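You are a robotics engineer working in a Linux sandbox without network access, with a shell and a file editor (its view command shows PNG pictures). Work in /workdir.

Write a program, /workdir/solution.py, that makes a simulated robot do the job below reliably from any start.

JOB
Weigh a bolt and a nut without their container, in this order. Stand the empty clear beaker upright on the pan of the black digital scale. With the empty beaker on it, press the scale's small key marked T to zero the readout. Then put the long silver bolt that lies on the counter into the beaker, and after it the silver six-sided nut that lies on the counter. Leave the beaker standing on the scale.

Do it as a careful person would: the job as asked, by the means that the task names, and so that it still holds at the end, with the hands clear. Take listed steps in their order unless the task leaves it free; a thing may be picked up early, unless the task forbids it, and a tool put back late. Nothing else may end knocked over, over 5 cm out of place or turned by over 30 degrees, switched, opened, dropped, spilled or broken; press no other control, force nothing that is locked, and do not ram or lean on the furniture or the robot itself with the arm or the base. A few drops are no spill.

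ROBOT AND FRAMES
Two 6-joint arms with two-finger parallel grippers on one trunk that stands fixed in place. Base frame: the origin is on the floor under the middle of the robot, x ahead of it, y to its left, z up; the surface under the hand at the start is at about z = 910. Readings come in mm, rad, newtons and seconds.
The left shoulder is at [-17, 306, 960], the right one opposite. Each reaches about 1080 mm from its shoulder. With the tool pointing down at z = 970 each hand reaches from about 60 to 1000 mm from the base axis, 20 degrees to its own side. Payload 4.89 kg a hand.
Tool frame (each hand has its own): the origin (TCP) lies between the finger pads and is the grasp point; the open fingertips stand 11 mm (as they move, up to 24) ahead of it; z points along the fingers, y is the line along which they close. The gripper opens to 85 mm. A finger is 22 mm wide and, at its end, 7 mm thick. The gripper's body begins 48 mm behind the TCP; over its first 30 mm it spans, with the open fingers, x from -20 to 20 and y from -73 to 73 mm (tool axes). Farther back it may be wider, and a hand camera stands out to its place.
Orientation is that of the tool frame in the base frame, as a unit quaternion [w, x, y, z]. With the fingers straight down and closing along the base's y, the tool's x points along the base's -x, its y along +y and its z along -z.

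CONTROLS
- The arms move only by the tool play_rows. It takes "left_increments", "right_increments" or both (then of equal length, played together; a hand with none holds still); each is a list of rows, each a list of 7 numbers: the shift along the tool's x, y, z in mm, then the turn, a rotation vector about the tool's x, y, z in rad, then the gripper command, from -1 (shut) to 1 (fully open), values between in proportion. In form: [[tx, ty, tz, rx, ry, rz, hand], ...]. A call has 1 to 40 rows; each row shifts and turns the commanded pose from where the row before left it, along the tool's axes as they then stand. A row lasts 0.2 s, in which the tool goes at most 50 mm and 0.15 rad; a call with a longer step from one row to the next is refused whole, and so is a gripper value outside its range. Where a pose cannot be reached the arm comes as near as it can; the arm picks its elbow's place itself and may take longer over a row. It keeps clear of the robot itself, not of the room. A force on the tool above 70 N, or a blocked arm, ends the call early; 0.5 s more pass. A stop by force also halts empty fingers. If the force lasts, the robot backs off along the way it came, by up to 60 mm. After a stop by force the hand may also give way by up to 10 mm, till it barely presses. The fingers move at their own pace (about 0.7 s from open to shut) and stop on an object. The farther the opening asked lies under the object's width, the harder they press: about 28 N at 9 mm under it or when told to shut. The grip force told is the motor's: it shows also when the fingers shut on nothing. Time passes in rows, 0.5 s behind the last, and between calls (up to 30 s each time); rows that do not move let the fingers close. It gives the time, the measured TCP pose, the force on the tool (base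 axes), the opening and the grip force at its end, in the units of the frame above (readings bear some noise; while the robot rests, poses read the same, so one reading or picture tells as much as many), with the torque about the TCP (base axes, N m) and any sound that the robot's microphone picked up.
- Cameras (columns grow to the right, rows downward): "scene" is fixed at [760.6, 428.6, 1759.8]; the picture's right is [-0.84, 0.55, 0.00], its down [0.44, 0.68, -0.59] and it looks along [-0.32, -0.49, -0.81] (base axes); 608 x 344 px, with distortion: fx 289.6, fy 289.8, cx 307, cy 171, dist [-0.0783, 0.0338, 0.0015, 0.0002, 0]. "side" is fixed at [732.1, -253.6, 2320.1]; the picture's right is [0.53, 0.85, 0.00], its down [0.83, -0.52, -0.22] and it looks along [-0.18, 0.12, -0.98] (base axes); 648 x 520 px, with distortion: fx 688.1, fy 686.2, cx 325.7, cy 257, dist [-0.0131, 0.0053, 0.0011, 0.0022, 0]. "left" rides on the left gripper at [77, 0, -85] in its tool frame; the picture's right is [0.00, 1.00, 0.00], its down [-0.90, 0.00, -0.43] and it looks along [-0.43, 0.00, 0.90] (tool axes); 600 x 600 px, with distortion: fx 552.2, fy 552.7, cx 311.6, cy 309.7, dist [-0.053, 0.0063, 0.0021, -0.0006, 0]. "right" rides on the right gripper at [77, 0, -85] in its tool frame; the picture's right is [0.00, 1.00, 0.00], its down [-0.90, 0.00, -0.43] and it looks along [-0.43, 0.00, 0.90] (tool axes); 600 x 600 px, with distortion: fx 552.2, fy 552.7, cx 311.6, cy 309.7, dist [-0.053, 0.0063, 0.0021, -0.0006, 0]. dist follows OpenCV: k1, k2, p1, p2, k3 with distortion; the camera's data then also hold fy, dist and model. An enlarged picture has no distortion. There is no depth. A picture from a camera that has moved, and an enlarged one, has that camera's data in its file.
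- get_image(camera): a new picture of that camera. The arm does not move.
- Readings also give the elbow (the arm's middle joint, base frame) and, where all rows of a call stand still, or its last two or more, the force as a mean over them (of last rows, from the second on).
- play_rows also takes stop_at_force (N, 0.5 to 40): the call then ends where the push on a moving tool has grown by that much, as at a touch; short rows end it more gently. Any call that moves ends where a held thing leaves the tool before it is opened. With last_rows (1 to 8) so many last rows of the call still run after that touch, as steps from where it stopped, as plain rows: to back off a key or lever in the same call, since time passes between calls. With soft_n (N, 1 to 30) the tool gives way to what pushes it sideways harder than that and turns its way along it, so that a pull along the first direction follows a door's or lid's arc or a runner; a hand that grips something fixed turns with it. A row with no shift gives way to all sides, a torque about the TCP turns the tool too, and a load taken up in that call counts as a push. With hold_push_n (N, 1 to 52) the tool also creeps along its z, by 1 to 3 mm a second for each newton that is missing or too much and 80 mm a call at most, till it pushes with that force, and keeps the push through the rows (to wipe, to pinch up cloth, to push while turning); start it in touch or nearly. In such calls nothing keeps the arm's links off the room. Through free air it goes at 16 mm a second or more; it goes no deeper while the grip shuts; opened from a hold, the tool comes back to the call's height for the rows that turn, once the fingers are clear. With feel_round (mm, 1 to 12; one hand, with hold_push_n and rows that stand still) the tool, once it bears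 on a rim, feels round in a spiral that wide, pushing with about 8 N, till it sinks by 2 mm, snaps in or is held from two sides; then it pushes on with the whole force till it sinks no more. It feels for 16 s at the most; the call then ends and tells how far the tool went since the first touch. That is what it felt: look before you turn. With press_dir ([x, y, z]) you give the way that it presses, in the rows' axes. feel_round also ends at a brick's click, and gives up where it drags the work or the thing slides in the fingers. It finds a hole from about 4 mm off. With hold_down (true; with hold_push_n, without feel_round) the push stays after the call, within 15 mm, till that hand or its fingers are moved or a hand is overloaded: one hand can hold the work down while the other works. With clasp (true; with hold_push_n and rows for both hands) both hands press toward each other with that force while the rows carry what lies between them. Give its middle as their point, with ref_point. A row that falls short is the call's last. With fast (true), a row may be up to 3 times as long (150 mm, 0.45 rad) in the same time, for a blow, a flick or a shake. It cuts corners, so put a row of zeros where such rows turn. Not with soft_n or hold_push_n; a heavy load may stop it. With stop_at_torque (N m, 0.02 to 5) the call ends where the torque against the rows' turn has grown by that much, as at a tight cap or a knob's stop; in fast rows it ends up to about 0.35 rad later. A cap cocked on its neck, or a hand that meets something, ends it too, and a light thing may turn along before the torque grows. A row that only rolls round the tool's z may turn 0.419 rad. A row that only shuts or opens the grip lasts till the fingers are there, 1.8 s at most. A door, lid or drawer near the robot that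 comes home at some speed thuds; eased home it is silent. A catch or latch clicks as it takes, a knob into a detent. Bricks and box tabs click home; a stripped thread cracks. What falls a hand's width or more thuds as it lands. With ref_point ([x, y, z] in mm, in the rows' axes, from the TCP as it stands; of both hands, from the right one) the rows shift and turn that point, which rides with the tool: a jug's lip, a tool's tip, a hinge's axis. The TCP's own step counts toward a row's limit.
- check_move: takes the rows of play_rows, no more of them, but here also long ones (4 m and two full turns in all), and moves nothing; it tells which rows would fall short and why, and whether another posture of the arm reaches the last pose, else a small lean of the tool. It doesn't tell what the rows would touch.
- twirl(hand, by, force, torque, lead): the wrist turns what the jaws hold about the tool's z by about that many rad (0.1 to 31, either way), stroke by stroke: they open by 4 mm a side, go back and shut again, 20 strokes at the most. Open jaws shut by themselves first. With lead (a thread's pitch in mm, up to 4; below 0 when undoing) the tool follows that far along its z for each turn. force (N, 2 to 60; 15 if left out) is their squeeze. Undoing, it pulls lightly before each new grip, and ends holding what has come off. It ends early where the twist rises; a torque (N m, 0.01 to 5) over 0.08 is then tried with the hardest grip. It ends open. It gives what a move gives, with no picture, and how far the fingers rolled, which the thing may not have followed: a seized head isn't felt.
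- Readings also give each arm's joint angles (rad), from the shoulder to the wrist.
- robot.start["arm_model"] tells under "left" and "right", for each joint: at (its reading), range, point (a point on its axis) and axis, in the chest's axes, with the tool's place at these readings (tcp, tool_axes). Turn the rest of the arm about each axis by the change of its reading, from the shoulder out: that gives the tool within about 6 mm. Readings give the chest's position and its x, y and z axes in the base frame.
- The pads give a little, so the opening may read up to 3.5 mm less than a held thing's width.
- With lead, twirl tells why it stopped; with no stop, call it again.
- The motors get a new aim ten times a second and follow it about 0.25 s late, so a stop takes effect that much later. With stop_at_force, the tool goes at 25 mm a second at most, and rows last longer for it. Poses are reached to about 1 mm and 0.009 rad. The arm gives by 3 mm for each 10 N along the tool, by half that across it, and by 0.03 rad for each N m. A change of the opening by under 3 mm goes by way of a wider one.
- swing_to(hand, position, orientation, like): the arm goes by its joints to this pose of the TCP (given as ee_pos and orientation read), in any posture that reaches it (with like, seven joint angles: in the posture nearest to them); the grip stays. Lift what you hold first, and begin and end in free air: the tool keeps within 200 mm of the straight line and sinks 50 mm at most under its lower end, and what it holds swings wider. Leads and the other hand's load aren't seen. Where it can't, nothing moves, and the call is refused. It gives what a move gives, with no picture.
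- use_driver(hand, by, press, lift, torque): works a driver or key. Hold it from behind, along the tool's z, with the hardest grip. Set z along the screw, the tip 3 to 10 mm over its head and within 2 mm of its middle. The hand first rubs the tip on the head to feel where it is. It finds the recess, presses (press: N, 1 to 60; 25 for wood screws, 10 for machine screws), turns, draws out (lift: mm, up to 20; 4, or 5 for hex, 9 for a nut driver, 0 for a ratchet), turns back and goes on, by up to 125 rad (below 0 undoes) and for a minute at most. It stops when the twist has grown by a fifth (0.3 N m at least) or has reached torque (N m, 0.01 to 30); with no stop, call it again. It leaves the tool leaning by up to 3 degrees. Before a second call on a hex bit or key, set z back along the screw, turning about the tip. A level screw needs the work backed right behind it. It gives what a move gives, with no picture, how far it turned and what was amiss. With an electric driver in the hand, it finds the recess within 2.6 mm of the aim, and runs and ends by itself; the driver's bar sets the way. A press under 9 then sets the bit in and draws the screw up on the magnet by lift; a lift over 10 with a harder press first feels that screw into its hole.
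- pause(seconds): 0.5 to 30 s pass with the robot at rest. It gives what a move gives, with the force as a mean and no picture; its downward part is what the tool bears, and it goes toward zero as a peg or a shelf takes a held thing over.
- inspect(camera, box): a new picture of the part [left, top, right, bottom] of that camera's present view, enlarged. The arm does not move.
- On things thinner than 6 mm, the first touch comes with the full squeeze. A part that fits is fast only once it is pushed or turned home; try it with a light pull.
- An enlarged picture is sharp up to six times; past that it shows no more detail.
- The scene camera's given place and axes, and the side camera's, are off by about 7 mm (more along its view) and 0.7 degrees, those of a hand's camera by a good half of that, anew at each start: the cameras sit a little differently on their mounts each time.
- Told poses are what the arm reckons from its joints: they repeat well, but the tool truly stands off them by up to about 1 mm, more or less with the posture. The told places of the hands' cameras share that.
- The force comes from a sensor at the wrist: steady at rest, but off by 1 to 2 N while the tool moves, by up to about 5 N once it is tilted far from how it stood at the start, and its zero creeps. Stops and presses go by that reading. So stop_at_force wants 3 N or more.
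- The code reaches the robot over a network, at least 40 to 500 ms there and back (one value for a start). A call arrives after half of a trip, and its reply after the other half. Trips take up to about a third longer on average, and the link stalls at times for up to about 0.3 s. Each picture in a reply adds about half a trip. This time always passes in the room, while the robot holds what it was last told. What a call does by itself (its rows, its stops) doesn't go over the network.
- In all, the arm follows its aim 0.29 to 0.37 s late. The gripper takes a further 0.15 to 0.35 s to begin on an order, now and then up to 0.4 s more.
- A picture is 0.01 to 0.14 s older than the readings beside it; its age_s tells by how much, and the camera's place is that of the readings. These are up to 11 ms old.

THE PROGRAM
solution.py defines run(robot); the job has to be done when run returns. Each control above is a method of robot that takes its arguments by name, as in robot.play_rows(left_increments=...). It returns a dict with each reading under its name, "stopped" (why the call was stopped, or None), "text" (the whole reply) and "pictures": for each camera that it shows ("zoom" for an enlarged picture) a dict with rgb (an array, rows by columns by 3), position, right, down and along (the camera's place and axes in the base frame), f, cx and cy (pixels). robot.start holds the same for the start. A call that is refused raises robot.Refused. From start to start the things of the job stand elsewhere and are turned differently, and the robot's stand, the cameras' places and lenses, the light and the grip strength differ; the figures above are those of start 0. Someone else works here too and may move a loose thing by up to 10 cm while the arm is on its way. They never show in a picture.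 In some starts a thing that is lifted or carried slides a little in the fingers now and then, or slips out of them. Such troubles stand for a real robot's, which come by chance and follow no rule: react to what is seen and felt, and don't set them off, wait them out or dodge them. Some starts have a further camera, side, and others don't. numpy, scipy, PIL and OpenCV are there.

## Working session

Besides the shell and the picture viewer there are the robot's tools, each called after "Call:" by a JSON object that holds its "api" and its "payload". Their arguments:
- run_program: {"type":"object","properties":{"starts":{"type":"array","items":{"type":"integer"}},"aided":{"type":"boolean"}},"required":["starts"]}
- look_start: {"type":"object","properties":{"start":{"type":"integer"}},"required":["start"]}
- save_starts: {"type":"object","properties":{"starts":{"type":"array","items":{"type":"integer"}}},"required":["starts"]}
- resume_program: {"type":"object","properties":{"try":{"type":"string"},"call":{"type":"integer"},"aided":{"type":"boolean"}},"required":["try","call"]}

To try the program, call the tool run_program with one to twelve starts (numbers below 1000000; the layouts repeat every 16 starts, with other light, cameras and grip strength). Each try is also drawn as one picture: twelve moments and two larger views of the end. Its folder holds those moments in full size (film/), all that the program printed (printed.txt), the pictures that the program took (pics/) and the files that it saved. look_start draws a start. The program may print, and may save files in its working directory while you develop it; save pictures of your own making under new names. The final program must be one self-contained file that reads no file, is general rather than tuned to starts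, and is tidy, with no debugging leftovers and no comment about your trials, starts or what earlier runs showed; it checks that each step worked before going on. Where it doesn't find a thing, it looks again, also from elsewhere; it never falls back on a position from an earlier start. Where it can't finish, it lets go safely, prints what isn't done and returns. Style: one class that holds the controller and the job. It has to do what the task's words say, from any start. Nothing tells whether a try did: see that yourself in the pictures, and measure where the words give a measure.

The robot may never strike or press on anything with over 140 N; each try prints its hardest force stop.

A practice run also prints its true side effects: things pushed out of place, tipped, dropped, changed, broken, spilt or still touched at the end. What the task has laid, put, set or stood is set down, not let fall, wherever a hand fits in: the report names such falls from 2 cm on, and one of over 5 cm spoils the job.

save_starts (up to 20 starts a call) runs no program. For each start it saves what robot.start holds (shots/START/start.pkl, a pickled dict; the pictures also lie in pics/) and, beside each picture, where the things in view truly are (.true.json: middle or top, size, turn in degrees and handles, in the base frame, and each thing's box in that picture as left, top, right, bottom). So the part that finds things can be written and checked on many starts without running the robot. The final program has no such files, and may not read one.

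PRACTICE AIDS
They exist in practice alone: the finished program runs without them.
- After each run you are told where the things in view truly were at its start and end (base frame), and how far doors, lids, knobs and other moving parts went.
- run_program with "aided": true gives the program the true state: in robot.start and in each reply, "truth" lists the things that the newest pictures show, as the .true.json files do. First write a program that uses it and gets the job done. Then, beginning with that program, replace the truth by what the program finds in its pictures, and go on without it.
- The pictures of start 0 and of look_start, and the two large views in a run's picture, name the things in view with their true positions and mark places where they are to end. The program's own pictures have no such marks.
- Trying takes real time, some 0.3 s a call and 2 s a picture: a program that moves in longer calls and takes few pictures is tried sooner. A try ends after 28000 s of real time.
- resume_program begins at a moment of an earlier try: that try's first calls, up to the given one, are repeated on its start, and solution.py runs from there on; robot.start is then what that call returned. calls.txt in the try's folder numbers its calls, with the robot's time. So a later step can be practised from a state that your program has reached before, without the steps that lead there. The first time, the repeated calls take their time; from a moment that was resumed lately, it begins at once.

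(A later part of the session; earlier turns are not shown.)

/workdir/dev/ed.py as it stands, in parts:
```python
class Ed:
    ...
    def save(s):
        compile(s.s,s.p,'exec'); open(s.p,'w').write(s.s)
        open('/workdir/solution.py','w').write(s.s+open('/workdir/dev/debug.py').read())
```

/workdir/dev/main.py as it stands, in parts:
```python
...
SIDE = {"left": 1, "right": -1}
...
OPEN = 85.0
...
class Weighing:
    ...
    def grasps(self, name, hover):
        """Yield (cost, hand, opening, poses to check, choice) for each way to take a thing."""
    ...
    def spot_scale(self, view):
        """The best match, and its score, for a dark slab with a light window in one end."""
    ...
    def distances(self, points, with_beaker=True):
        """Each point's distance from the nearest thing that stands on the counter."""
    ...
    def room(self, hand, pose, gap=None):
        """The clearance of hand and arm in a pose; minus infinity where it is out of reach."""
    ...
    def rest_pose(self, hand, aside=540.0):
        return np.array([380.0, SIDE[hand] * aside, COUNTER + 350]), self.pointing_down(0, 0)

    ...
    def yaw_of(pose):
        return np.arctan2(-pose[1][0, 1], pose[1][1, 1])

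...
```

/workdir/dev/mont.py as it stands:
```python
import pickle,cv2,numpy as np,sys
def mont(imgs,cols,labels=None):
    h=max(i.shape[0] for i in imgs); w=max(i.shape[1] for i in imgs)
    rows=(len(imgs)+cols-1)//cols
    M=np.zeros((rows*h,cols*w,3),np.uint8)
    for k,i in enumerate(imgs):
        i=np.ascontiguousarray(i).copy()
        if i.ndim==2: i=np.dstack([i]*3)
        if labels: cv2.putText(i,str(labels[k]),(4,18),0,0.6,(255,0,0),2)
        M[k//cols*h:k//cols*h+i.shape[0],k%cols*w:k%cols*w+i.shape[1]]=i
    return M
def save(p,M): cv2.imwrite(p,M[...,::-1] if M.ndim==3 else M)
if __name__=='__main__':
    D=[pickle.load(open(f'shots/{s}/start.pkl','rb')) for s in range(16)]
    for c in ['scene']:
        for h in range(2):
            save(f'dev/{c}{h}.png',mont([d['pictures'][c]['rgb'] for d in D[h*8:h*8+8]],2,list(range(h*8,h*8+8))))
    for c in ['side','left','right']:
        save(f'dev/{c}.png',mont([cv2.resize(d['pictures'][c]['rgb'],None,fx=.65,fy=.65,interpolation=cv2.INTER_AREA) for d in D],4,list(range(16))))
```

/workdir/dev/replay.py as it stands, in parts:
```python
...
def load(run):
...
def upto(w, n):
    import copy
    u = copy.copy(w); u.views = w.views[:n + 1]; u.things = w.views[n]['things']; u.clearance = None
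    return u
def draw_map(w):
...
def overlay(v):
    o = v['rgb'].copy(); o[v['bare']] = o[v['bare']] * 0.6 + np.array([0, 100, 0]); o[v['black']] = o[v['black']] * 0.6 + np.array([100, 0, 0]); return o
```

```bash
cd /workdir; sed -n 820,1200p dev/main.py; cat dev/debug.py; cat dev/replay.py; cat dev/ed.py
```

```text
        tall = ndimage.binary_propagation(self.morph(tall, cv2.MORPH_ERODE, 30 / cell), mask=tall)
        tall = self.morph(tall, cv2.MORPH_DILATE, OVERHANG / cell)
        self.clearance = []
        for height in LAYERS[:-1]:
            free |= anywhere("bare", height) | (height == LAYERS[-2])
            open_space = np.uint8(self.morph(free, cv2.MORPH_CLOSE, 1) & ~(tall & (height > 40)))
            self.clearance.append(cv2.distanceTransform(open_space, cv2.DIST_L2, 5))
        self.clearance = np.minimum(np.dstack(self.clearance), 1000) * cell - cell / 2

    def distances(self, points, with_beaker=True):
        """Each point's distance from the nearest thing that stands on the counter."""
        if self.clearance is None:
            self.build_map()
        frame, size = self.map
        index = np.round((points[:, :2] - frame[:2, 2]) / frame[0, 0]).astype(int)
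        column, row = np.clip(index, 0, np.subtract(size, 1)).T
        beside, tops = [self.clearance[row, column]], [COUNTER + LAYERS[1:]]
        if self.scale is not None:
            beside.append(self.off_scale(points[:, :2]))
            tops.append(SCALE_TOP)
        if with_beaker and "beaker" in self.things:
            beaker = self.things["beaker"]
            beside.append(np.linalg.norm(points[:, :2] - beaker["place"], axis=1) - BEAKER_RADIUS - 1)
            tops.append(beaker["level"] + BEAKER_HEIGHT)
        beside, above = np.column_stack(beside), points[:, 2:] - np.hstack(tops)
        return np.hypot(np.maximum(beside, 0), np.maximum(above, 0)).min(axis=1)

    def free_spot(self, hand):
        """The nearest place on the counter with room all round and well within reach."""
        cells = self.cells(self.map)[::4, ::4].reshape(-1, 2)
        room = self.distances(np.insert(cells, 2, COUNTER, axis=1))
        reach = np.linalg.norm(cells - self.shoulder[hand][:2], axis=1)
        cells = cells[(room > 60) & (cells[:, 0] > NEAREST + 160) & (reach < 830)]
        self.require(len(cells), "the counter has no free spot")
        return cells[np.linalg.norm(cells - self.aim[hand][0][:2], axis=1).argmin()]

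    def room(self, hand, pose, gap=None):
        """The clearance of hand and arm in a pose; minus infinity where it is out of reach."""
        arm = self.arm(hand, pose)
        if arm is None:
            return -np.inf
        gap = self.width(hand) if gap is None else gap
        pad, tip = gap / 2, self.tip_ahead(gap)
        knuckle, crank = np.array([pad + 26, tip - 51]), np.array([min(58 + gap / 5, 63), -66 - gap / 3.6])
        finger = [(7.5, pad + 3.5, tip - 3.5, 3.5), (4, pad + 7, tip - 14, 7), (4, pad + 7, tip - 28, 7),
                  (7, pad + 9, tip - 43, 7.5), *((7, *at, 8) for at in np.linspace(knuckle, crank, 4))]
        balls = [np.multiply(ball, (x, y, 1, 1)) for ball in finger for x in (-1, 1) for y in (-1, 1)]
        balls += [(0, y, z, 21) for y in (-21, 21) for z in (-68, -90)]
        balls += [(0, 0, -125, 42)] + [(0, 0, -z, 47) for z in (165, 200, 235, 270)]
        balls = np.array(balls + [(82, 0, -101, 21), (55, 0, -114, 10)])
        centres = np.vstack([pose[0] + balls[:, :3] @ pose[1].T, arm])
        radii = np.append(balls[:, 3], np.full(len(arm), 48.0))
        beaker = self.things.get("beaker")
        in_hand = self.load is not None and self.load["name"] == "beaker"
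        astride = gap > 80 and beaker and np.linalg.norm(pose[0][:2] - beaker["place"]) < 5
        if in_hand:
            centres, radii = np.vstack([centres, pose[0]]), np.append(radii, BEAKER_RADIUS + 4)
        return (self.distances(centres, not (in_hand or astride)) - radii).min()

    def cheapest(self, options):
        """Of (cost, hand, opening, poses, choice), the best choice and its clearance."""
        best = (np.inf, None, -np.inf)
        for cost, hand, gap, poses, choice in sorted(options, key=lambda option: option[0]):
            if cost >= best[0]:
                break
            rooms = np.array([ROOM] + [self.room(hand, pose, gap) for pose in poses])
            lack = ROOM - np.minimum(rooms, ROOM)
            cost += 3 * lack.max() + 3 * lack.mean() + 25 * max(3 - rooms.min(), 0)
            if cost < best[0]:
                best = (cost, choice, rooms.min())
        return best[1:]

    def best_pose(self, hand, places, pitches, yaw=None):
        """The pose at the first of some places, turned so that the hand has room at them all."""
        options = []
        for turn, pitch in itertools.product(np.radians(range(-180, 180, 15)), pitches):
            wanted = self.yaw_of(self.aim[hand]) if yaw is None else yaw
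            axes = self.pointing_down(wanted + turn, pitch)
            poses = [(place, axes) for place in places(axes)]
            cost = 10 * abs(self.wrap(turn, np.pi)) + 3 * self.effort(hand, poses[0]) + 300 * pitch
            options.append((cost, hand, None, poses, poses[0]))
        pose, room = self.cheapest(options)
        self.require(room > 0, "the hand cannot get there")
        return pose

    # ---------------------------------------------------------------- moving

    def pose(self, hand):
        w, x, y, z = self.readings[f"{hand}_orientation"]
        return np.array(self.readings[f"{hand}_ee_pos"], float), Rotation.from_quat([x, y, z, w]).as_matrix()

    def width(self, hand):
        return self.readings[f"{hand}_grip_width"]

    def rest_pose(self, hand, aside=540.0):
        return np.array([380.0, SIDE[hand] * aside, COUNTER + 350]), self.pointing_down(0, 0)

    def park(self, hand, aside=540.0):
        self.travel(hand, self.rest_pose(hand, aside))

    def off_rest(self, hand):
        return np.linalg.norm(self.aim[hand][0] - self.rest_pose(hand)[0])

    def at_work(self):
        """The hand that is not parked."""
        return max(SIDE, key=self.off_rest)

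    def make_way_for(self, hand):
        other = "left" if hand == "right" else "right"
        if self.off_rest(other) > 10:
            self.park(other)

    def travel(self, hand, goal):
        """Go to a pose by the shortest clear way: straight, or higher up and nearer the robot."""
        start = self.aim[hand]
        if self.rows_between(hand, start, goal, FREE_STEP) < 0.05:
            return self.move(hand, goal)
        routes = [[start, goal]]
        for rise, pull in itertools.product((0, 25, 55, 100, 170), (0, 90, 220)):
            z = max(start[0][2], goal[0][2]) + rise
            vias = [(np.array([min(x, max(x - pull, 380)), y, z]), axes)
                    for (x, y, _), axes in (start, goal)]
            routes.append([start, *vias, goal])
        options = []
        for route in routes:
            poses = []
            for a, b in itertools.pairwise(route):
                count = int(np.ceil(self.rows_between(hand, a, b, 20.0)))
                poses += self.between(hand, a, b, np.linspace(0, 1, count + 1)[1:])
            options.append((0.5 * len(poses) + len(route), hand, None, poses, route))
        route, room = self.cheapest(options)
        tightest = min(self.room(hand, start), self.room(hand, goal), 4)
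        self.require(room > tightest - 3, "there is no clear way for the arm")
        for pose in route[1:]:
            self.move(hand, pose, CARRY_STEP if self.load else FREE_STEP)

    def move(self, hand, goal, step=FREE_STEP, **guard):
        """Go straight to a pose. With a guard, tell whether a touch stopped the hand."""
        start = self.aim[hand]
        count = self.rows_between(hand, start, goal, step)
        if count * step < 0.4:
            return False
        shares = np.linspace(0, 1, int(np.ceil(count)) + 1)
        if not guard:
            shares = np.convolve(np.pad(shares, (2, 3), "edge"), np.ones(3) / 3, "valid")
        rows = [[*a[1].T @ (b[0] - a[0]), *Rotation.from_matrix(a[1].T @ b[1]).as_rotvec()]
                for a, b in itertools.pairwise(self.between(hand, start, goal, shares))]
        stopped = any(self.play(hand, rows[at:at + 40], **guard) for at in range(0, len(rows), 40))
        reached = self.pose(hand)
        arrived = not stopped and self.rows_between(hand, reached, goal, 16.0) < 0.25
        self.aim[hand] = self.between(hand, goal, reached, [0.3])[0] if arrived else reached
        lost = "left the tool" in (self.readings["stopped"] or "")
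        if self.load and (lost or self.width(self.load["hand"]) < max(self.load["width"] - 8, 2.5)):
            self.note_slip(start[0] if hand == self.load["hand"] else None)
        if lost:
            return self.move(hand, goal, step, **guard)
        if not (arrived or (stopped and guard)):
            self.missed.append(goal[0])
            raise RuntimeError(f"the {hand} hand did not get to its pose")
        return stopped

    def note_slip(self, since):
        """Note where the lost thing may be; come clear of the beaker before anything else."""
        (name, hand), self.load = (self.load["name"], self.load["hand"]), None
        place = self.aim[hand][0]
        if name == "beaker":
            self.set_gap(hand, OPEN)
            self.move(hand, self.raised(self.aim[hand], COUNTER + 155 - place[2]), 15)
        elif since is not None:
            place = (place + since) / 2
        self.put_at(name, place[:2])
        raise RuntimeError(f"the {name} slipped out of the fingers")

    def put_at(self, name, place):
        self.note(name, dict(self.things[name], place=place, level=self.level_at(place)))

    def play(self, hand, rows, **guard):
        grip = 2 * self.gap[hand] / OPEN - 1
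        rows = [[float(value) for value in (*row, grip)] for row in rows]
        self.readings = self.robot.play_rows(**{f"{hand}_increments": rows}, **guard)
        return bool(self.readings["stopped"])

    def set_gap(self, hand, gap):
        if gap != self.gap[hand]:
            self.gap[hand] = gap
            if self.play(hand, np.zeros((1, 6))):
                self.aim[hand] = self.pose(hand)

    def between(self, hand, start, goal, shares):
        """Poses on the straight way, turning the way round that the wrist allows."""
        first, last = self.heading(hand, start), self.heading(hand, goal)
        lean = Rotation.from_euler("z", -first) * Rotation.from_matrix(start[1])
        change = (lean.inv() * Rotation.from_euler("z", -last) * Rotation.from_matrix(goal[1]))
        shares = np.reshape(shares, (-1, 1))
        if not len(shares):
            return []
        turns = (Rotation.from_euler("z", first + shares * (last - first)) * lean
                 * Rotation.from_rotvec(shares * change.as_rotvec()))
        return list(zip(start[0] + shares * (goal[0] - start[0]), turns.as_matrix()))

    def rows_between(self, hand, start, goal, step):
        swing = self.heading(hand, goal) - self.heading(hand, start)
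        swung = Rotation.from_euler("z", swing).as_matrix() @ start[1]
        lean = Rotation.from_matrix(swung.T @ goal[1]).magnitude()
        return max(np.linalg.norm(goal[0] - start[0]) / step, np.hypot(swing, lean) / TURN_STEP)

    # ---------------------------------------------------------------- the robot's geometry

    @staticmethod
    def pointing_down(yaw, pitch):
        """Tool axes with level pads; at yaw 0 the camera is toward the robot, pitch leans out."""
        return Rotation.from_euler("ZY", [yaw, np.pi - pitch]).as_matrix()

    @staticmethod
    def yaw_of(pose):
        return np.arctan2(-pose[1][0, 1], pose[1][1, 1])

    @staticmethod
    def raised(pose, height):
        return pose[0] + (0, 0, height), pose[1]

    @staticmethod
    def tip_ahead(gap):
        """How far the fingertips stand ahead of the TCP at an opening."""
        return np.sqrt(57.5 ** 2 - (gap / 2 - 5.7) ** 2) - 33.3

    def pan_angle(self, hand, pose):
        x, y, _ = pose[0] - WRIST_BEHIND * pose[1][:, 2] - self.shoulder[hand]
        return np.arctan2(y, x) + SIDE[hand] * np.arcsin(min(WRIST_ASIDE / np.hypot(x, y), 1))

    def heading(self, hand, pose):
        """The tool's yaw, counted through the wrist's range without a jump."""
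        pan = self.pan_angle(hand, pose)
        return pan + self.wrap(self.yaw_of(pose) - pan)

    def effort(self, hand, pose):
        """How far the hand has to turn for a pose; much more where it has failed to get there."""
        failures = sum(np.linalg.norm(place - pose[0]) < 40 for place in self.missed)
        return abs(self.heading(hand, pose) - self.heading(hand, self.aim[hand])) + 20 * failures

    def arm(self, hand, pose):
        """Points along the wrist and the forearm, or None where the pose is out of reach."""
        pan, shoulder = self.pan_angle(hand, pose), self.shoulder[hand]
        ahead = np.array([np.cos(pan), np.sin(pan), 0])
        left = np.array([-np.sin(pan), np.cos(pan), 0])
        link = np.cross(pose[1][:, 2], left)
        link /= np.linalg.norm(link)
        bend = pose[0] - WRIST_BEHIND * pose[1][:, 2] - WRIST_LINK * link
        end = bend + SIDE[hand] * WRIST_ASIDE * left
        out, up = (end - shoulder) @ ahead, end[2] - shoulder[2]
        span = np.hypot(out, up)
        if (out < 40 or span > UPPER_ARM + FOREARM - 12 or bend[0] < WRIST_NEAREST
                or abs(self.heading(hand, pose) - pan) > 2.9):
            return None
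        rise = np.arctan2(up, out) + np.arccos(
            (span ** 2 + UPPER_ARM ** 2 - FOREARM ** 2) / (2 * span * UPPER_ARM))
        elbow = shoulder + UPPER_ARM * (np.cos(rise) * ahead + (0, 0, np.sin(rise)))
        return np.vstack([np.linspace(bend + 50 * link, bend - 25 * link, 3), (bend + end) / 2,
                          end + SIDE[hand] * 20 * left, np.linspace(end, elbow, 8)])

    # ---------------------------------------------------------------- plane and camera geometry

    @staticmethod
    def turn(angle):
        return np.array([[np.cos(angle), -np.sin(angle)], [np.sin(angle), np.cos(angle)]])

    @staticmethod
    def wrap(angle, period=2 * np.pi):
        return (angle + period / 2) % period - period / 2

    @staticmethod
    def outside(points, half, corner=0.0):
        """Signed distance from a rectangle about the origin with rounded corners."""
        x, y = np.moveaxis(np.abs(points) - half + corner, -1, 0)
        return np.hypot(np.maximum(x, 0), np.maximum(y, 0)) + np.minimum(np.maximum(x, y), 0) - corner

    def from_scale(self, point):
        return self.scale[:2] + self.turn(self.scale[2]) @ point

    def to_scale(self, points):
        return (points - self.scale[:2]) @ self.turn(self.scale[2])

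    def off_scale(self, points):
        return self.outside(self.to_scale(points) - SCALE_MIDDLE, SCALE_HALF, SCALE_CORNER)

    def level_at(self, place):
        return SCALE_TOP if self.off_scale(place) < 0 else COUNTER

    def grid(self, middle, half, cell, yaw=0.0):
        """A level raster: the matrix from (column, row, 1) to (x, y, 1), and its size."""
        count = np.round(np.broadcast_to(half, 2) / cell).astype(int)
        frame = np.eye(3)
        frame[:2, :2] = self.turn(yaw) * cell
        frame[:2, 2] = np.asarray(middle)[:2] - frame[:2, :2] @ count
        return frame, tuple(int(n) for n in 2 * count + 1)

    @staticmethod
    def on_grid(grid, cells):
        return np.asarray(cells, float) @ grid[0][:2, :2].T + grid[0][:2, 2]

    def cells(self, grid):
        return self.on_grid(grid, np.dstack(np.meshgrid(*map(np.arange, grid[1]))))

    def projection(self, view, mount=None):
        if mount is None:
            mount = self.mount.get(view["camera"], np.zeros(6))
        axes = view["axes"] @ Rotation.from_rotvec(mount[3:]).as_matrix()
        place = view["place"] + view["axes"] @ mount[:3]
        return view["lens"] @ axes.T @ np.column_stack([np.eye(3), -place])

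    def homography(self, view, z, mount=None):
        return self.projection(view, mount) @ np.array([[1, 0, 0], [0, 1, 0], [0, 0, z], [0, 0, 1]])

    def to_pixels(self, view, points):
        seen = np.insert(np.asarray(points), 3, 1, axis=1) @ self.projection(view).T
        return seen[:, :2] / np.maximum(seen[:, 2:], 1.0)

    def to_plane(self, view, pixels, z, mount=None):
        points = np.insert(pixels, 2, 1, axis=1) @ np.linalg.inv(self.homography(view, z, mount)).T
        return points[:, :2] / points[:, 2:]

    def flatten(self, view, grid, z, mask=None):
        """The picture, or a mask of its pixels, laid out on a raster at height z."""
        matrix, flags = self.homography(view, z) @ grid[0], cv2.WARP_INVERSE_MAP
        if mask is None:
            return cv2.warpPerspective(view["rgb"], matrix, grid[1], flags=flags | cv2.INTER_LINEAR,
                                       borderMode=cv2.BORDER_REPLICATE)
        return cv2.warpPerspective(mask.view(np.uint8), matrix, grid[1], flags=flags) > 0


def run(robot):
    Weighing(robot).run()


import pickle, time, traceback
NAMES = {'beaker': 'lab beaker', 'bolt': '40 mm M5 bolt', 'nut': 'M8 nut'}
class Debug(Weighing):
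    def __init__(s, robot):
        np.set_printoptions(precision=1, suppress=True, linewidth=200)
        s.truth = {}; s.was = {}; s.lines = []
        super().__init__(robot); s.tnote(robot.start)
    def log(s, *a): s.lines.append(f"{s.readings['time']:6.1f} " + ' '.join(map(str, a)))
    def tnote(s, r):
        for x in r.get('truth') or []: s.truth[x['name']] = x
        for n in (*NAMES.values(), 'kitchen scale', 'insulating tape', 'small carton'):
            o = s.truth.get(n)
            if o:
                v = (o['centre'], o['yaw'], o['tilt'])
                if n in s.was and s.was[n] != v: s.log('        TRUE', n, v)
                s.was[n] = v
    def play(s, hand, rows, **g):
        out = super().play(hand, rows, **g); r = s.readings; p = s.pose(hand)
        s.log('  ', hand[0], len(rows), p[0], 'yaw %.0f lean %.0f' % (np.degrees(s.yaw_of(p)), np.degrees(np.arccos(min(1, -p[1][2, 2])))), 'w', s.width(hand), g.get('stop_at_force', ''), (r['stopped'] or '')[:75], r.get('heard') or '')
        s.tnote(r); return out
    def look(s, camera, reply=None):
        reply = reply or s.robot.get_image(camera=camera); s.tnote(reply)
        v = super().look(camera, reply); v['truth'] = dict(s.truth); v['t'] = s.readings['time']; v['things'] = dict(s.things)
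        s.log('   look', camera, len(s.views) - 1); return v
    def detect(s, name, view):
        f = super().detect(name, view); view.setdefault('asked', []).append(name)
        t = view['truth'].get(NAMES[name])
        s.log('   detect', name, 'in', [i for i, v in enumerate(s.views) if v is view], [(x['place'], round(float(np.degrees(x['yaw']))), x['level'], round(float(x['score']), 2), round(float(x['length']), 1)) for x in f], 'true', t and (t['centre'], t['yaw']))
        return f
    def plan_grasp(s, name, hover):
        c = super().plan_grasp(name, hover); s.log('   plan', name, c[0], c[1][0], 'gap', c[2], 'room %.1f' % s.room(c[0], c[1], c[2])); return c
    def beaker_sunk(s, hand):
        x = super().beaker_sunk(hand); s.log('   sunk', x); return x
    def calibrate(s, hand):
        super().calibrate(hand); s.log('CAL', hand, s.mount[hand][:3], np.degrees(s.mount[hand][3:]), s.scale)
    def attempt(s, name, step):
        def wrapped():
            try: step()
            except RuntimeError as e: s.log('TROUBLE', e); raise
        s.log('STEP', name); return super().attempt(name, wrapped)
def run(robot):
    d = Debug(robot)
    try: d.run()
    finally:
        open('log.txt', 'w').write('\n'.join(d.lines) + '\n')
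        for v in d.views:
            v['rgb'] = cv2.imencode('.png', v['rgb'])[1]; v.pop('bare'); v.pop('black')
        pickle.dump(dict(views=d.views, mount=d.mount, scale=d.scale, things=d.things, shoulder=d.shoulder), open('views.pkl', 'wb'))
        print('cpu %.0f' % time.process_time())
"""offline access to a run's views"""
import sys, pickle, types, numpy as np, cv2
sys.path.insert(0, '/workdir/dev')
import main
from main import *
from mont import mont, save
np.set_printoptions(precision=1, suppress=True, linewidth=200)
NAMES = {'beaker': 'lab beaker', 'bolt': '40 mm M5 bolt', 'nut': 'M8 nut'}
def load(run):
    d = pickle.load(open(f'/workdir/runs/{run}/views.pkl', 'rb'))
    w = Weighing.__new__(Weighing)
    w.mount, w.scale, w.things, w.shoulder = d['mount'], d['scale'], d['things'], d['shoulder']
    w.views = []; w.load = None; w.clearance = None; w.front = None
    w.map = w.grid((650, 0), (480, 950), 3.0)
    w.dropped = False; w.before = None
    for v in d['views']:
        v['rgb'] = cv2.imdecode(v['rgb'], 1); w.views.append(v); w.classify(v)
    return w
def upto(w, n):
    import copy
    u = copy.copy(w); u.views = w.views[:n + 1]; u.things = w.views[n]['things']; u.clearance = None
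    return u
def draw_map(w):
    w.build_map(); c = w.clearance
    h = (c < 0).sum(axis=2)
    img = cv2.applyColorMap(np.uint8(h * 255 / c.shape[2]), cv2.COLORMAP_JET)[..., ::-1].copy()
    img[h == 0] = 230
    img = np.ascontiguousarray(img.transpose(1, 0, 2)[::-1, ::-1])
    def px(x, y): return (int(img.shape[1] - 1 - (y - w.map[0][1, 2]) / 3), int(img.shape[0] - 1 - (x - w.map[0][0, 2]) / 3))
    for x in range(200, 1101, 100):
        for y in range(-900, 901, 100): cv2.circle(img, px(x, y), 2 if (x % 500 == 0 and y % 500 == 0) else 0, (0, 0, 0), -1)
    return img
def overlay(v):
    o = v['rgb'].copy(); o[v['bare']] = o[v['bare']] * 0.6 + np.array([0, 100, 0]); o[v['black']] = o[v['black']] * 0.6 + np.array([100, 0, 0]); return o
class Ed:
    def __init__(s,p='/workdir/dev/main.py'): s.p=p; s.s=open(p).read()
    def __call__(s,a,b,n=1):
        assert s.s.count(a)==n,(s.s.count(a),a)
        s.s=s.s.replace(a,b)
    def between(s,a,b,new):
        assert s.s.count(a)==1,(s.s.count(a),a)
        i=s.s.index(a); j=s.s.index(b,i+len(a)); s.s=s.s[:i]+new+s.s[j:]
    def save(s):
        compile(s.s,s.p,'exec'); open(s.p,'w').write(s.s)
        open('/workdir/solution.py','w').write(s.s+open('/workdir/dev/debug.py').read())
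```

```bash
cd /workdir/runs; ls | tail -15; cat 010_start22/printed.txt; cat 010_start22/log.txt | head -60
```

```text
009_start7
009_start8
009_start9
010_start16
010_start18
010_start20
010_start22
010_start23
010_start25
010_start26
010_start27
010_start28
010_start29
010_start30
010_start31
Trying to find the scale: there is no clear way for the arm
Trying to find the scale: there is no clear way for the arm
Trying to find the scale: there is no clear way for the arm
Trying to find the scale: there is no clear way for the arm
Trying to find the scale: there is no clear way for the arm
Trying to find the scale: there is no clear way for the arm
Trying to find the scale: there is no clear way for the arm
Trying to find the scale: there is no clear way for the arm
Not done: find the scale; stand the beaker on the scale; zero the readout; put the bolt into the beaker; put the nut into the beaker
cpu 21
   0.0 STEP find the scale
   0.0    look left 0
   0.0    look right 1
   3.5    l 13 [ 379.6  539.9 1259.8] yaw -0 lean 0 w 85.3   
   3.5    look left 2
   6.6    r 11 [ 379.8 -539.8 1260.3] yaw -0 lean 0 w 85.3   
   6.6    look right 3
   9.7    l 11 [ 379.1  219.8 1259.8] yaw -0 lean 0 w 85.3   
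   9.7    look left 4
   9.7    look scene 4
  16.1    l 21 [ 717.7  108.1 1110.2] yaw -140 lean 26 w 85.3   
  16.1    look left 5
  16.1    look side 5
  16.1 TROUBLE there is no clear way for the arm
  16.1 STEP find the scale
  22.7    l 21 [ 380.5  220.6 1260. ] yaw -0 lean 0 w 85.3   
  22.7    look left 6
  22.7    look scene 6
  29.0    l 21 [ 718.4  108.5 1110. ] yaw -140 lean 26 w 85.3   
  29.0    look left 7
  29.0    look side 7
  29.0 TROUBLE there is no clear way for the arm
  29.0 STEP find the scale
  35.5    l 21 [ 379.6  220.8 1260. ] yaw -0 lean 0 w 85.3   
  35.5    look left 8
  35.5    look scene 8
  41.8    l 21 [ 718.1  108.2 1110. ] yaw -140 lean 26 w 85.3   
  41.8    look left 9
  41.8    look side 9
  41.8 TROUBLE there is no clear way for the arm
  41.8 STEP find the scale
  48.3    l 21 [ 379.3  219.4 1259.9] yaw 0 lean 0 w 85.3   
  48.3    look left 10
  48.3    look scene 10
  54.6    l 21 [ 718.2  108.3 1110.2] yaw -140 lean 26 w 85.3   
  54.6    look left 11
  54.6    look side 11
  54.6 TROUBLE there is no clear way for the arm
  54.6 STEP find the scale
  61.1    l 21 [ 380.2  220.7 1259.8] yaw 0 lean 0 w 85.3   
  61.1    look left 12
  61.1    look scene 12
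  67.4    l 21 [ 717.3  107.2 1110. ] yaw -140 lean 26 w 85.3   
  67.4    look left 13
  67.4    look side 13
  67.4 TROUBLE there is no clear way for the arm
  67.4 STEP find the scale
  74.0    l 21 [ 379.8  220.6 1259.8] yaw 0 lean 0 w 85.3   
  74.0    look left 14
  74.0    look scene 14
  80.3    l 21 [ 718.   107.3 1110.2] yaw -140 lean 26 w 85.3   
  80.3    look left 15
  80.3    look side 15
  80.3 TROUBLE there is no clear way for the arm
  80.3 STEP find the scale
  86.7    l 21 [ 380.5  220.3 1259.9] yaw -0 lean 0 w 85.3   
  86.7    look left 16
  86.7    look scene 16
  93.0    l 21 [ 717.6  107.5 1110. ] yaw -140 lean 26 w 85.3   
  93.0    look left 17
```

```bash
cd /workdir/runs; cat 010_start26/printed.txt; grep -n "STEP put the nut" 010_start26/log.txt | head -2; awk '/STEP put the nut/{f=1} f' 010_start26/log.txt | head -70 | cut -c1-220
```

```text
Done: find the scale
Done: stand the beaker on the scale
Done: zero the readout
Done: put the bolt into the beaker
Trying to put the nut into the beaker: the hand has no room at the nut
Trying to put the nut into the beaker: the hand has no room at the nut
Trying to put the nut into the beaker: the hand has no room at the nut
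Trying to put the nut into the beaker: the hand has no room at the nut
Trying to put the nut into the beaker: the hand has no room at the nut
Trying to put the nut into the beaker: the hand has no room at the nut
Trying to put the nut into the beaker: the hand has no room at the nut
Trying to put the nut into the beaker: the hand has no room at the nut
Not done: put the nut into the beaker
cpu 42
126: 143.0 STEP put the nut into the beaker
155: 171.2 STEP put the nut into the beaker
 143.0 STEP put the nut into the beaker
 143.0    detect nut in [27] [(array([880.7,  79.7]), 75, 910.0, -215.55, 13.6)] true ([879.0, 79.0, 913.0], 74.0)
 145.1    l 5 [ 587.   -33.6 1127.7] yaw -110 lean 26 w 84.9   
 149.5    l 18 [ 709.1   79.5 1128.5] yaw -0 lean 12 w 84.9   
 151.4    l 6 [ 799.1   79.7 1073.8] yaw -0 lean 12 w 84.9   
 151.4    look left 28
 151.4    detect nut in [28] [(array([879.7,  78.9]), 73, 910.0, -5.26, 14.1)] true ([879.0, 79.0, 913.0], 74.0)
 151.4    plan nut left [879.9  78.9 934.8] gap 30.0 room 43.5
 153.4    l 1 [ 798.9   79.5 1073.7] yaw -0 lean 12 w 29.7   
 155.4    l 6 [880.   78.9 966.6] yaw 13 lean 10 w 29.7   
 155.4         TRUE M8 nut ([944.0, 74.0, 913.0], 71.0, 0)
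 155.4    look left 29
 155.4    detect nut in [29] [] true ([944.0, 74.0, 913.0], 71.0)
 157.7    l 6 [ 798.1   78.2 1073.6] yaw 0 lean 11 w 29.7   
 159.4    l 1 [ 798.1   78.2 1073.7] yaw 0 lean 11 w 85.2   
 159.4    look left 30
 159.4    detect nut in [30] [(array([943.2,  74.4]), 71, 910.0, -60.97, 17.1)] true ([944.0, 74.0, 913.0], 71.0)
 161.6    l 5 [ 861.5   74.7 1073.9] yaw 0 lean 11 w 85.2   
 161.6    look left 31
 161.6    detect nut in [31] [(array([944.8,  74.1]), 71, 910.0, -2.48, 14.8)] true ([944.0, 74.0, 913.0], 71.0)
 163.7    l 4 [ 840.    63.2 1105.4] yaw 6 lean 11 w 85.2   
 163.7    look left 32
 165.6    l 4 [ 839.8   57.3 1106. ] yaw 9 lean 12 w 85.2   
 165.6    look left 33
 168.8    l 10 [ 870.6  150.2 1105.8] yaw -46 lean 11 w 85.2   
 168.8    look left 34
 171.2    l 6 [ 851.8  125.6 1105.7] yaw -29 lean 12 w 85.2   
 171.2    look left 35
 171.2 TROUBLE the hand has no room at the nut
 171.2 STEP put the nut into the beaker
 173.7    l 7 [ 862.6   73.8 1073.8] yaw -0 lean 11 w 85.2   
 173.7    look left 36
 173.7    detect nut in [36] [(array([945.2,  73.6]), 70, 910.0, -3.15, 13.9)] true ([944.0, 74.0, 913.0], 71.0)
 175.8    l 4 [ 840.    62.6 1106. ] yaw 6 lean 11 w 85.2   
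 175.8    look left 37
 177.9    l 4 [ 840.2   56.9 1105.4] yaw 9 lean 11 w 85.2   
 177.9    look left 38
 181.1    l 10 [ 871.2  150.2 1105.8] yaw -46 lean 11 w 85.2   
 181.1    look left 39
 183.4    l 6 [ 852.7  124.8 1105.9] yaw -29 lean 12 w 85.2   
 183.4    look left 40
 183.4 TROUBLE the hand has no room at the nut
 183.4 STEP put the nut into the beaker
 186.0    l 7 [ 863.    73.3 1073.5] yaw -0 lean 11 w 85.2   
 186.0    look left 41
 186.0    detect nut in [41] [(array([944.9,  73.9]), 70, 910.0, -3.96, 14.0)] true ([944.0, 74.0, 913.0], 71.0)
 188.2    l 4 [ 839.1   62.7 1105.9] yaw 6 lean 11 w 85.2   
 188.2    look left 42
 190.2    l 4 [ 840.2   57.3 1106.1] yaw 9 lean 12 w 85.2   
 190.2    look left 43
 193.4    l 10 [ 870.8  150.8 1105.8] yaw -46 lean 12 w 85.2   
 193.4    look left 44
 195.8    l 6 [ 852.3  124.6 1106. ] yaw -29 lean 12 w 85.2   
 195.8    look left 45
 195.8 TROUBLE the hand has no room at the nut
 195.8 STEP put the nut into the beaker
 198.4    l 7 [ 863.    74.1 1074. ] yaw 0 lean 11 w 85.2   
 198.4    look left 46
 198.4    detect nut in [46] [(array([945.2,  73.7]), 70, 910.0, -3.75, 14.0)] true ([944.0, 74.0, 913.0], 71.0)
 200.5    l 4 [ 839.5   62.4 1105.7] yaw 6 lean 12 w 85.2   
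 200.5    look left 47
 202.5    l 4 [ 840.    58.  1105.5] yaw 9 lean 11 w 85.2   
 202.5    look left 48
 205.7    l 10 [ 871.8  149.7 1106.5] yaw -46 lean 11 w 85.2   
 205.7    look left 49
 208.2    l 6 [ 852.9  125.3 1105.5] yaw -29 lean 11 w 85.2   
 208.2    look left 50
 208.2 TROUBLE the hand has no room at the nut
 208.2 STEP put the nut into the beaker
 210.8    l 7 [ 863.    73.3 1073.4] yaw -0 lean 11 w 85.2   
```

```bash
cd /workdir; cat >> dev/replay.py <<'EOF'
def at(w, n, **kw):
    """state as after view n"""
    u = upto(w, n); u.missed = []; u.beaker_stands = False
    u.aim = {h: u.rest_pose(h) for h in SIDE}; u.gap = dict.fromkeys(SIDE, OPEN)
    v = w.views[n]; u.aim[v['camera']] = v['aim']; u.gap[v['camera']] = v['gap']
    u.readings = {f'{h}_grip_width': u.gap[h] for h in SIDE}
    u.things = dict(w.views[min(n + 1, len(w.views) - 1)]['things'])
    u.__dict__.update(kw); return u
EOF
python3 - <<'EOF'
import sys; sys.path.insert(0,'/workdir/dev')
from replay import *
w=load('010_start22')
u=at(w,5)
import glob
print(sorted(glob.glob('runs/010_start22/pics/*.png'))[:12])
print({k:(v['centre'],v['yaw']) for k,v in w.views[5]['truth'].items()})
sc=cv2.imread(sorted(glob.glob('runs/010_start22/pics/*scene.png'))[0])[...,::-1]
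save('/workdir/dev/m.png', mont([overlay(w.views[i]) for i in (0,1,4,5)]+[draw_map(u),sc],3,['0','1','4','5','map','scene']))
EOF
```

```text
['runs/010_start22/pics/000_left.png', 'runs/010_start22/pics/000_right.png', 'runs/010_start22/pics/000_scene.png', 'runs/010_start22/pics/000_side.png', 'runs/010_start22/pics/002_left.png', 'runs/010_start22/pics/005_right.png', 'runs/010_start22/pics/007_left.png', 'runs/010_start22/pics/008_scene.png', 'runs/010_start22/pics/011_left.png', 'runs/010_start22/pics/012_side.png', 'runs/010_start22/pics/015_left.png', 'runs/010_start22/pics/016_scene.png']Traceback (most recent call last):
  File "<stdin>", line 7, in <module>
KeyError: 'centre'
```

View /workdir/dev/m.png

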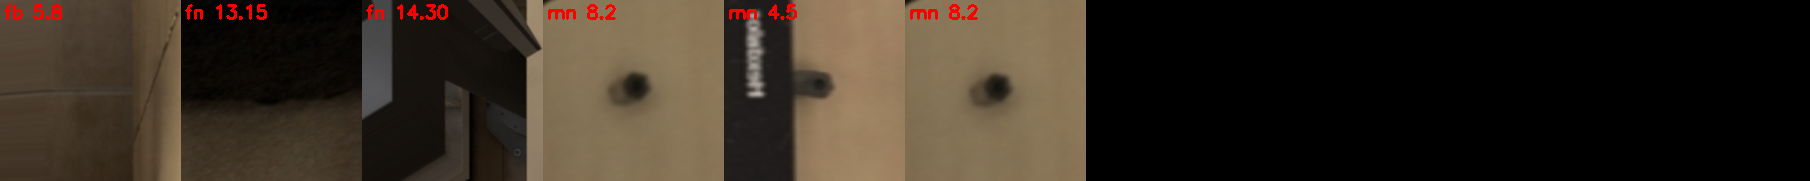

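```bash
cd /workdir; python3 - <<'EOF'
import sys; sys.path.insert(0,'/workdir/dev')
from replay import *
w=load('010_start22')
u=at(w,5)
import glob
print({k:(v.get('centre'),v.get('yaw')) for k,v in w.views[5]['truth'].items()})
sc=cv2.imread(sorted(glob.glob('runs/010_start22/pics/*scene.png'))[0])[...,::-1]
sd=cv2.imread(sorted(glob.glob('runs/010_start22/pics/*side.png'))[0])[...,::-1]
save('/workdir/dev/m.png', mont([overlay(w.views[i]) for i in (0,4,5)]+[draw_map(u),sc,sd],3,['0','4','5','map','scene','side']))
for i in range(6): print(i,u.spot_scale(w.views[i]))
EOF
```

```text
{'lab beaker': ([454.0, -357.0, 957.0], 2.0), 'kitchen scale pan': (None, -90.0), 'kitchen scale tare button': ([362.0, -55.0, 929.0], None), '40 mm M5 bolt': ([365.0, 120.0, 914.0], 6.0), 'M8 nut': ([420.0, 218.0, 913.0], 98.0), 'kitchen scale': ([448.0, 0.0, 919.0], -90.0), 'insulating tape': ([428.0, 330.0, 919.0], -90.0), 'black printer door': ([648.0, -542.0, 1132.0], None), 'small carton': ([540.0, 685.0, 964.0], -90.0), 'small carton right flap': ([540.0, 633.0, 1020.0], None), 'small carton left flap': ([540.0, 738.0, 1020.0], None)}
0 (0.734891414642334, array([364.,   0.,   0.]))
1 (0.0, array([ 256. , -800. ,   -3.1]))
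2 (0.0020566508173942566, array([482. , 326. ,   1.6]))
3 (-0.0, array([ 256. , -800. ,   -3.1]))
4 (0.017284296452999115, array([460.1, 379.3,  -0.7]))
5 (-0.0, array([ 256. , -800. ,   -3.1]))
```

View /workdir/dev/m.png

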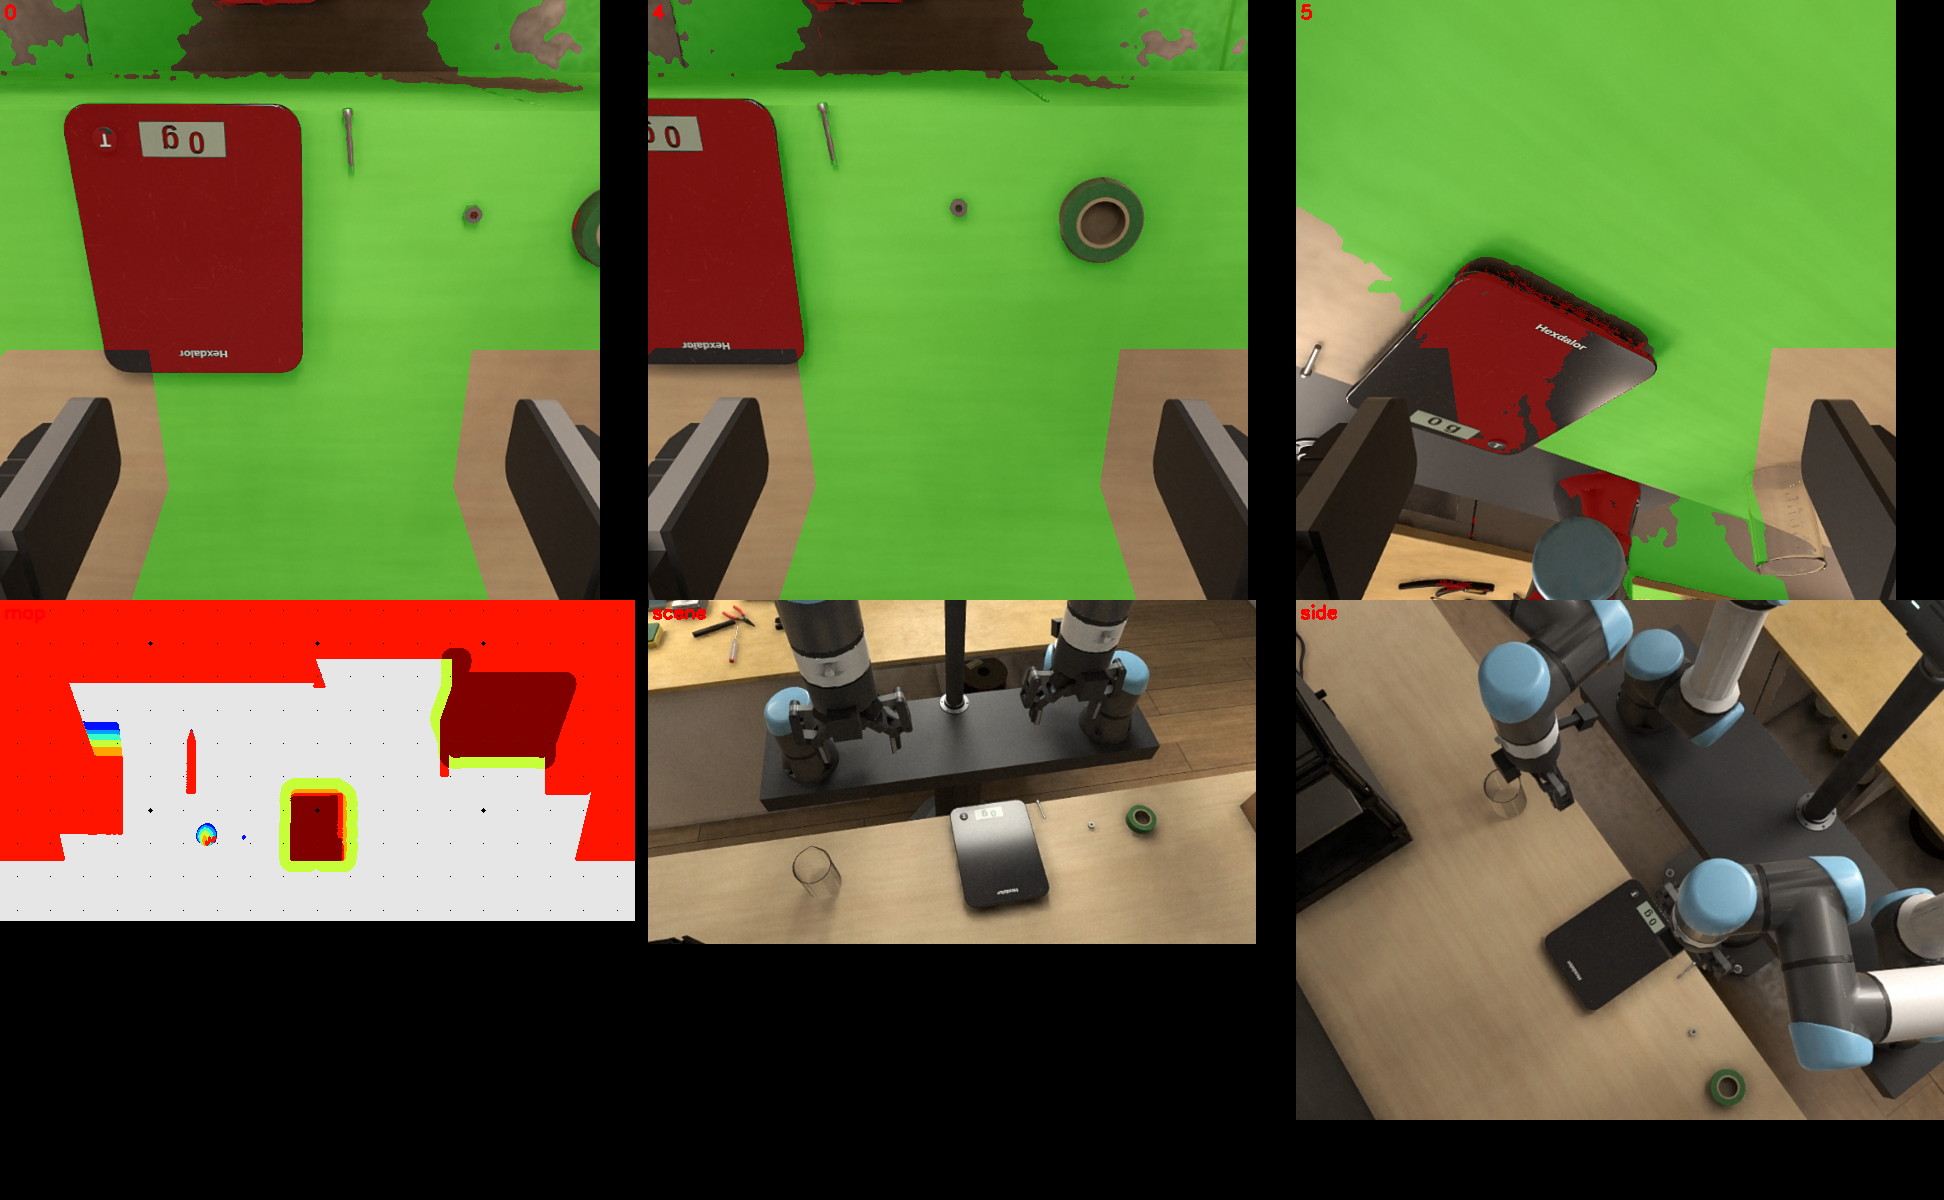

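```bash
cd /workdir; python3 - <<'EOF'
import sys; sys.path.insert(0,'/workdir/dev')
from replay import *
w=load('010_start26')
u=at(w,35)
save('/workdir/dev/m.png', mont([overlay(w.views[i]) for i in (29,31,32,34)]+[cv2.resize(draw_map(u)[:200,190:390],None,fx=3,fy=3,interpolation=0)],3,['29','31','32','34','map']))
opts=list(u.grasps('nut',32.))
res=[]
for c,h,g,poses,ch in opts:
    r=min(u.room(h,p,g) for p in poses)
    if np.isfinite(r): res.append((round(r,1),round(c),h,g,round(np.degrees(u.yaw_of(poses[0]))),round(np.degrees(np.arccos(-poses[0][1][2,2])))))
print(len(opts),len(res)); print(sorted(res)[::-1][:10])
print(u.distances(np.array([[x,74,915.] for x in range(900,1000,5)])))
EOF
```

```text
672 16
[(np.float64(-7.0), 55, 'left', 22.0, -4, 20), (np.float64(-7.0), 43, 'left', 30.0, -4, 20), (np.float64(-7.0), 43, 'left', 22.0, 11, 20), (np.float64(-7.0), 31, 'left', 30.0, 11, 20), (np.float64(-8.0), 67, 'left', 22.0, -19, 20), (np.float64(-8.0), 55, 'left', 30.0, -19, 20), (np.float64(-8.0), 54, 'left', 22.0, -34, 20), (np.float64(-8.0), 42, 'left', 30.0, -34, 20), (np.float64(-16.5), 42, 'left', 22.0, -49, 20), (np.float64(-16.5), 30, 'left', 30.0, -49, 20)]
[49.5 43.5 37.5 34.5 28.5 22.5 19.5 13.5  7.5  4.5  0.   0.   0.   0.   0.   0.   0.   0.   0.   0. ]
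```

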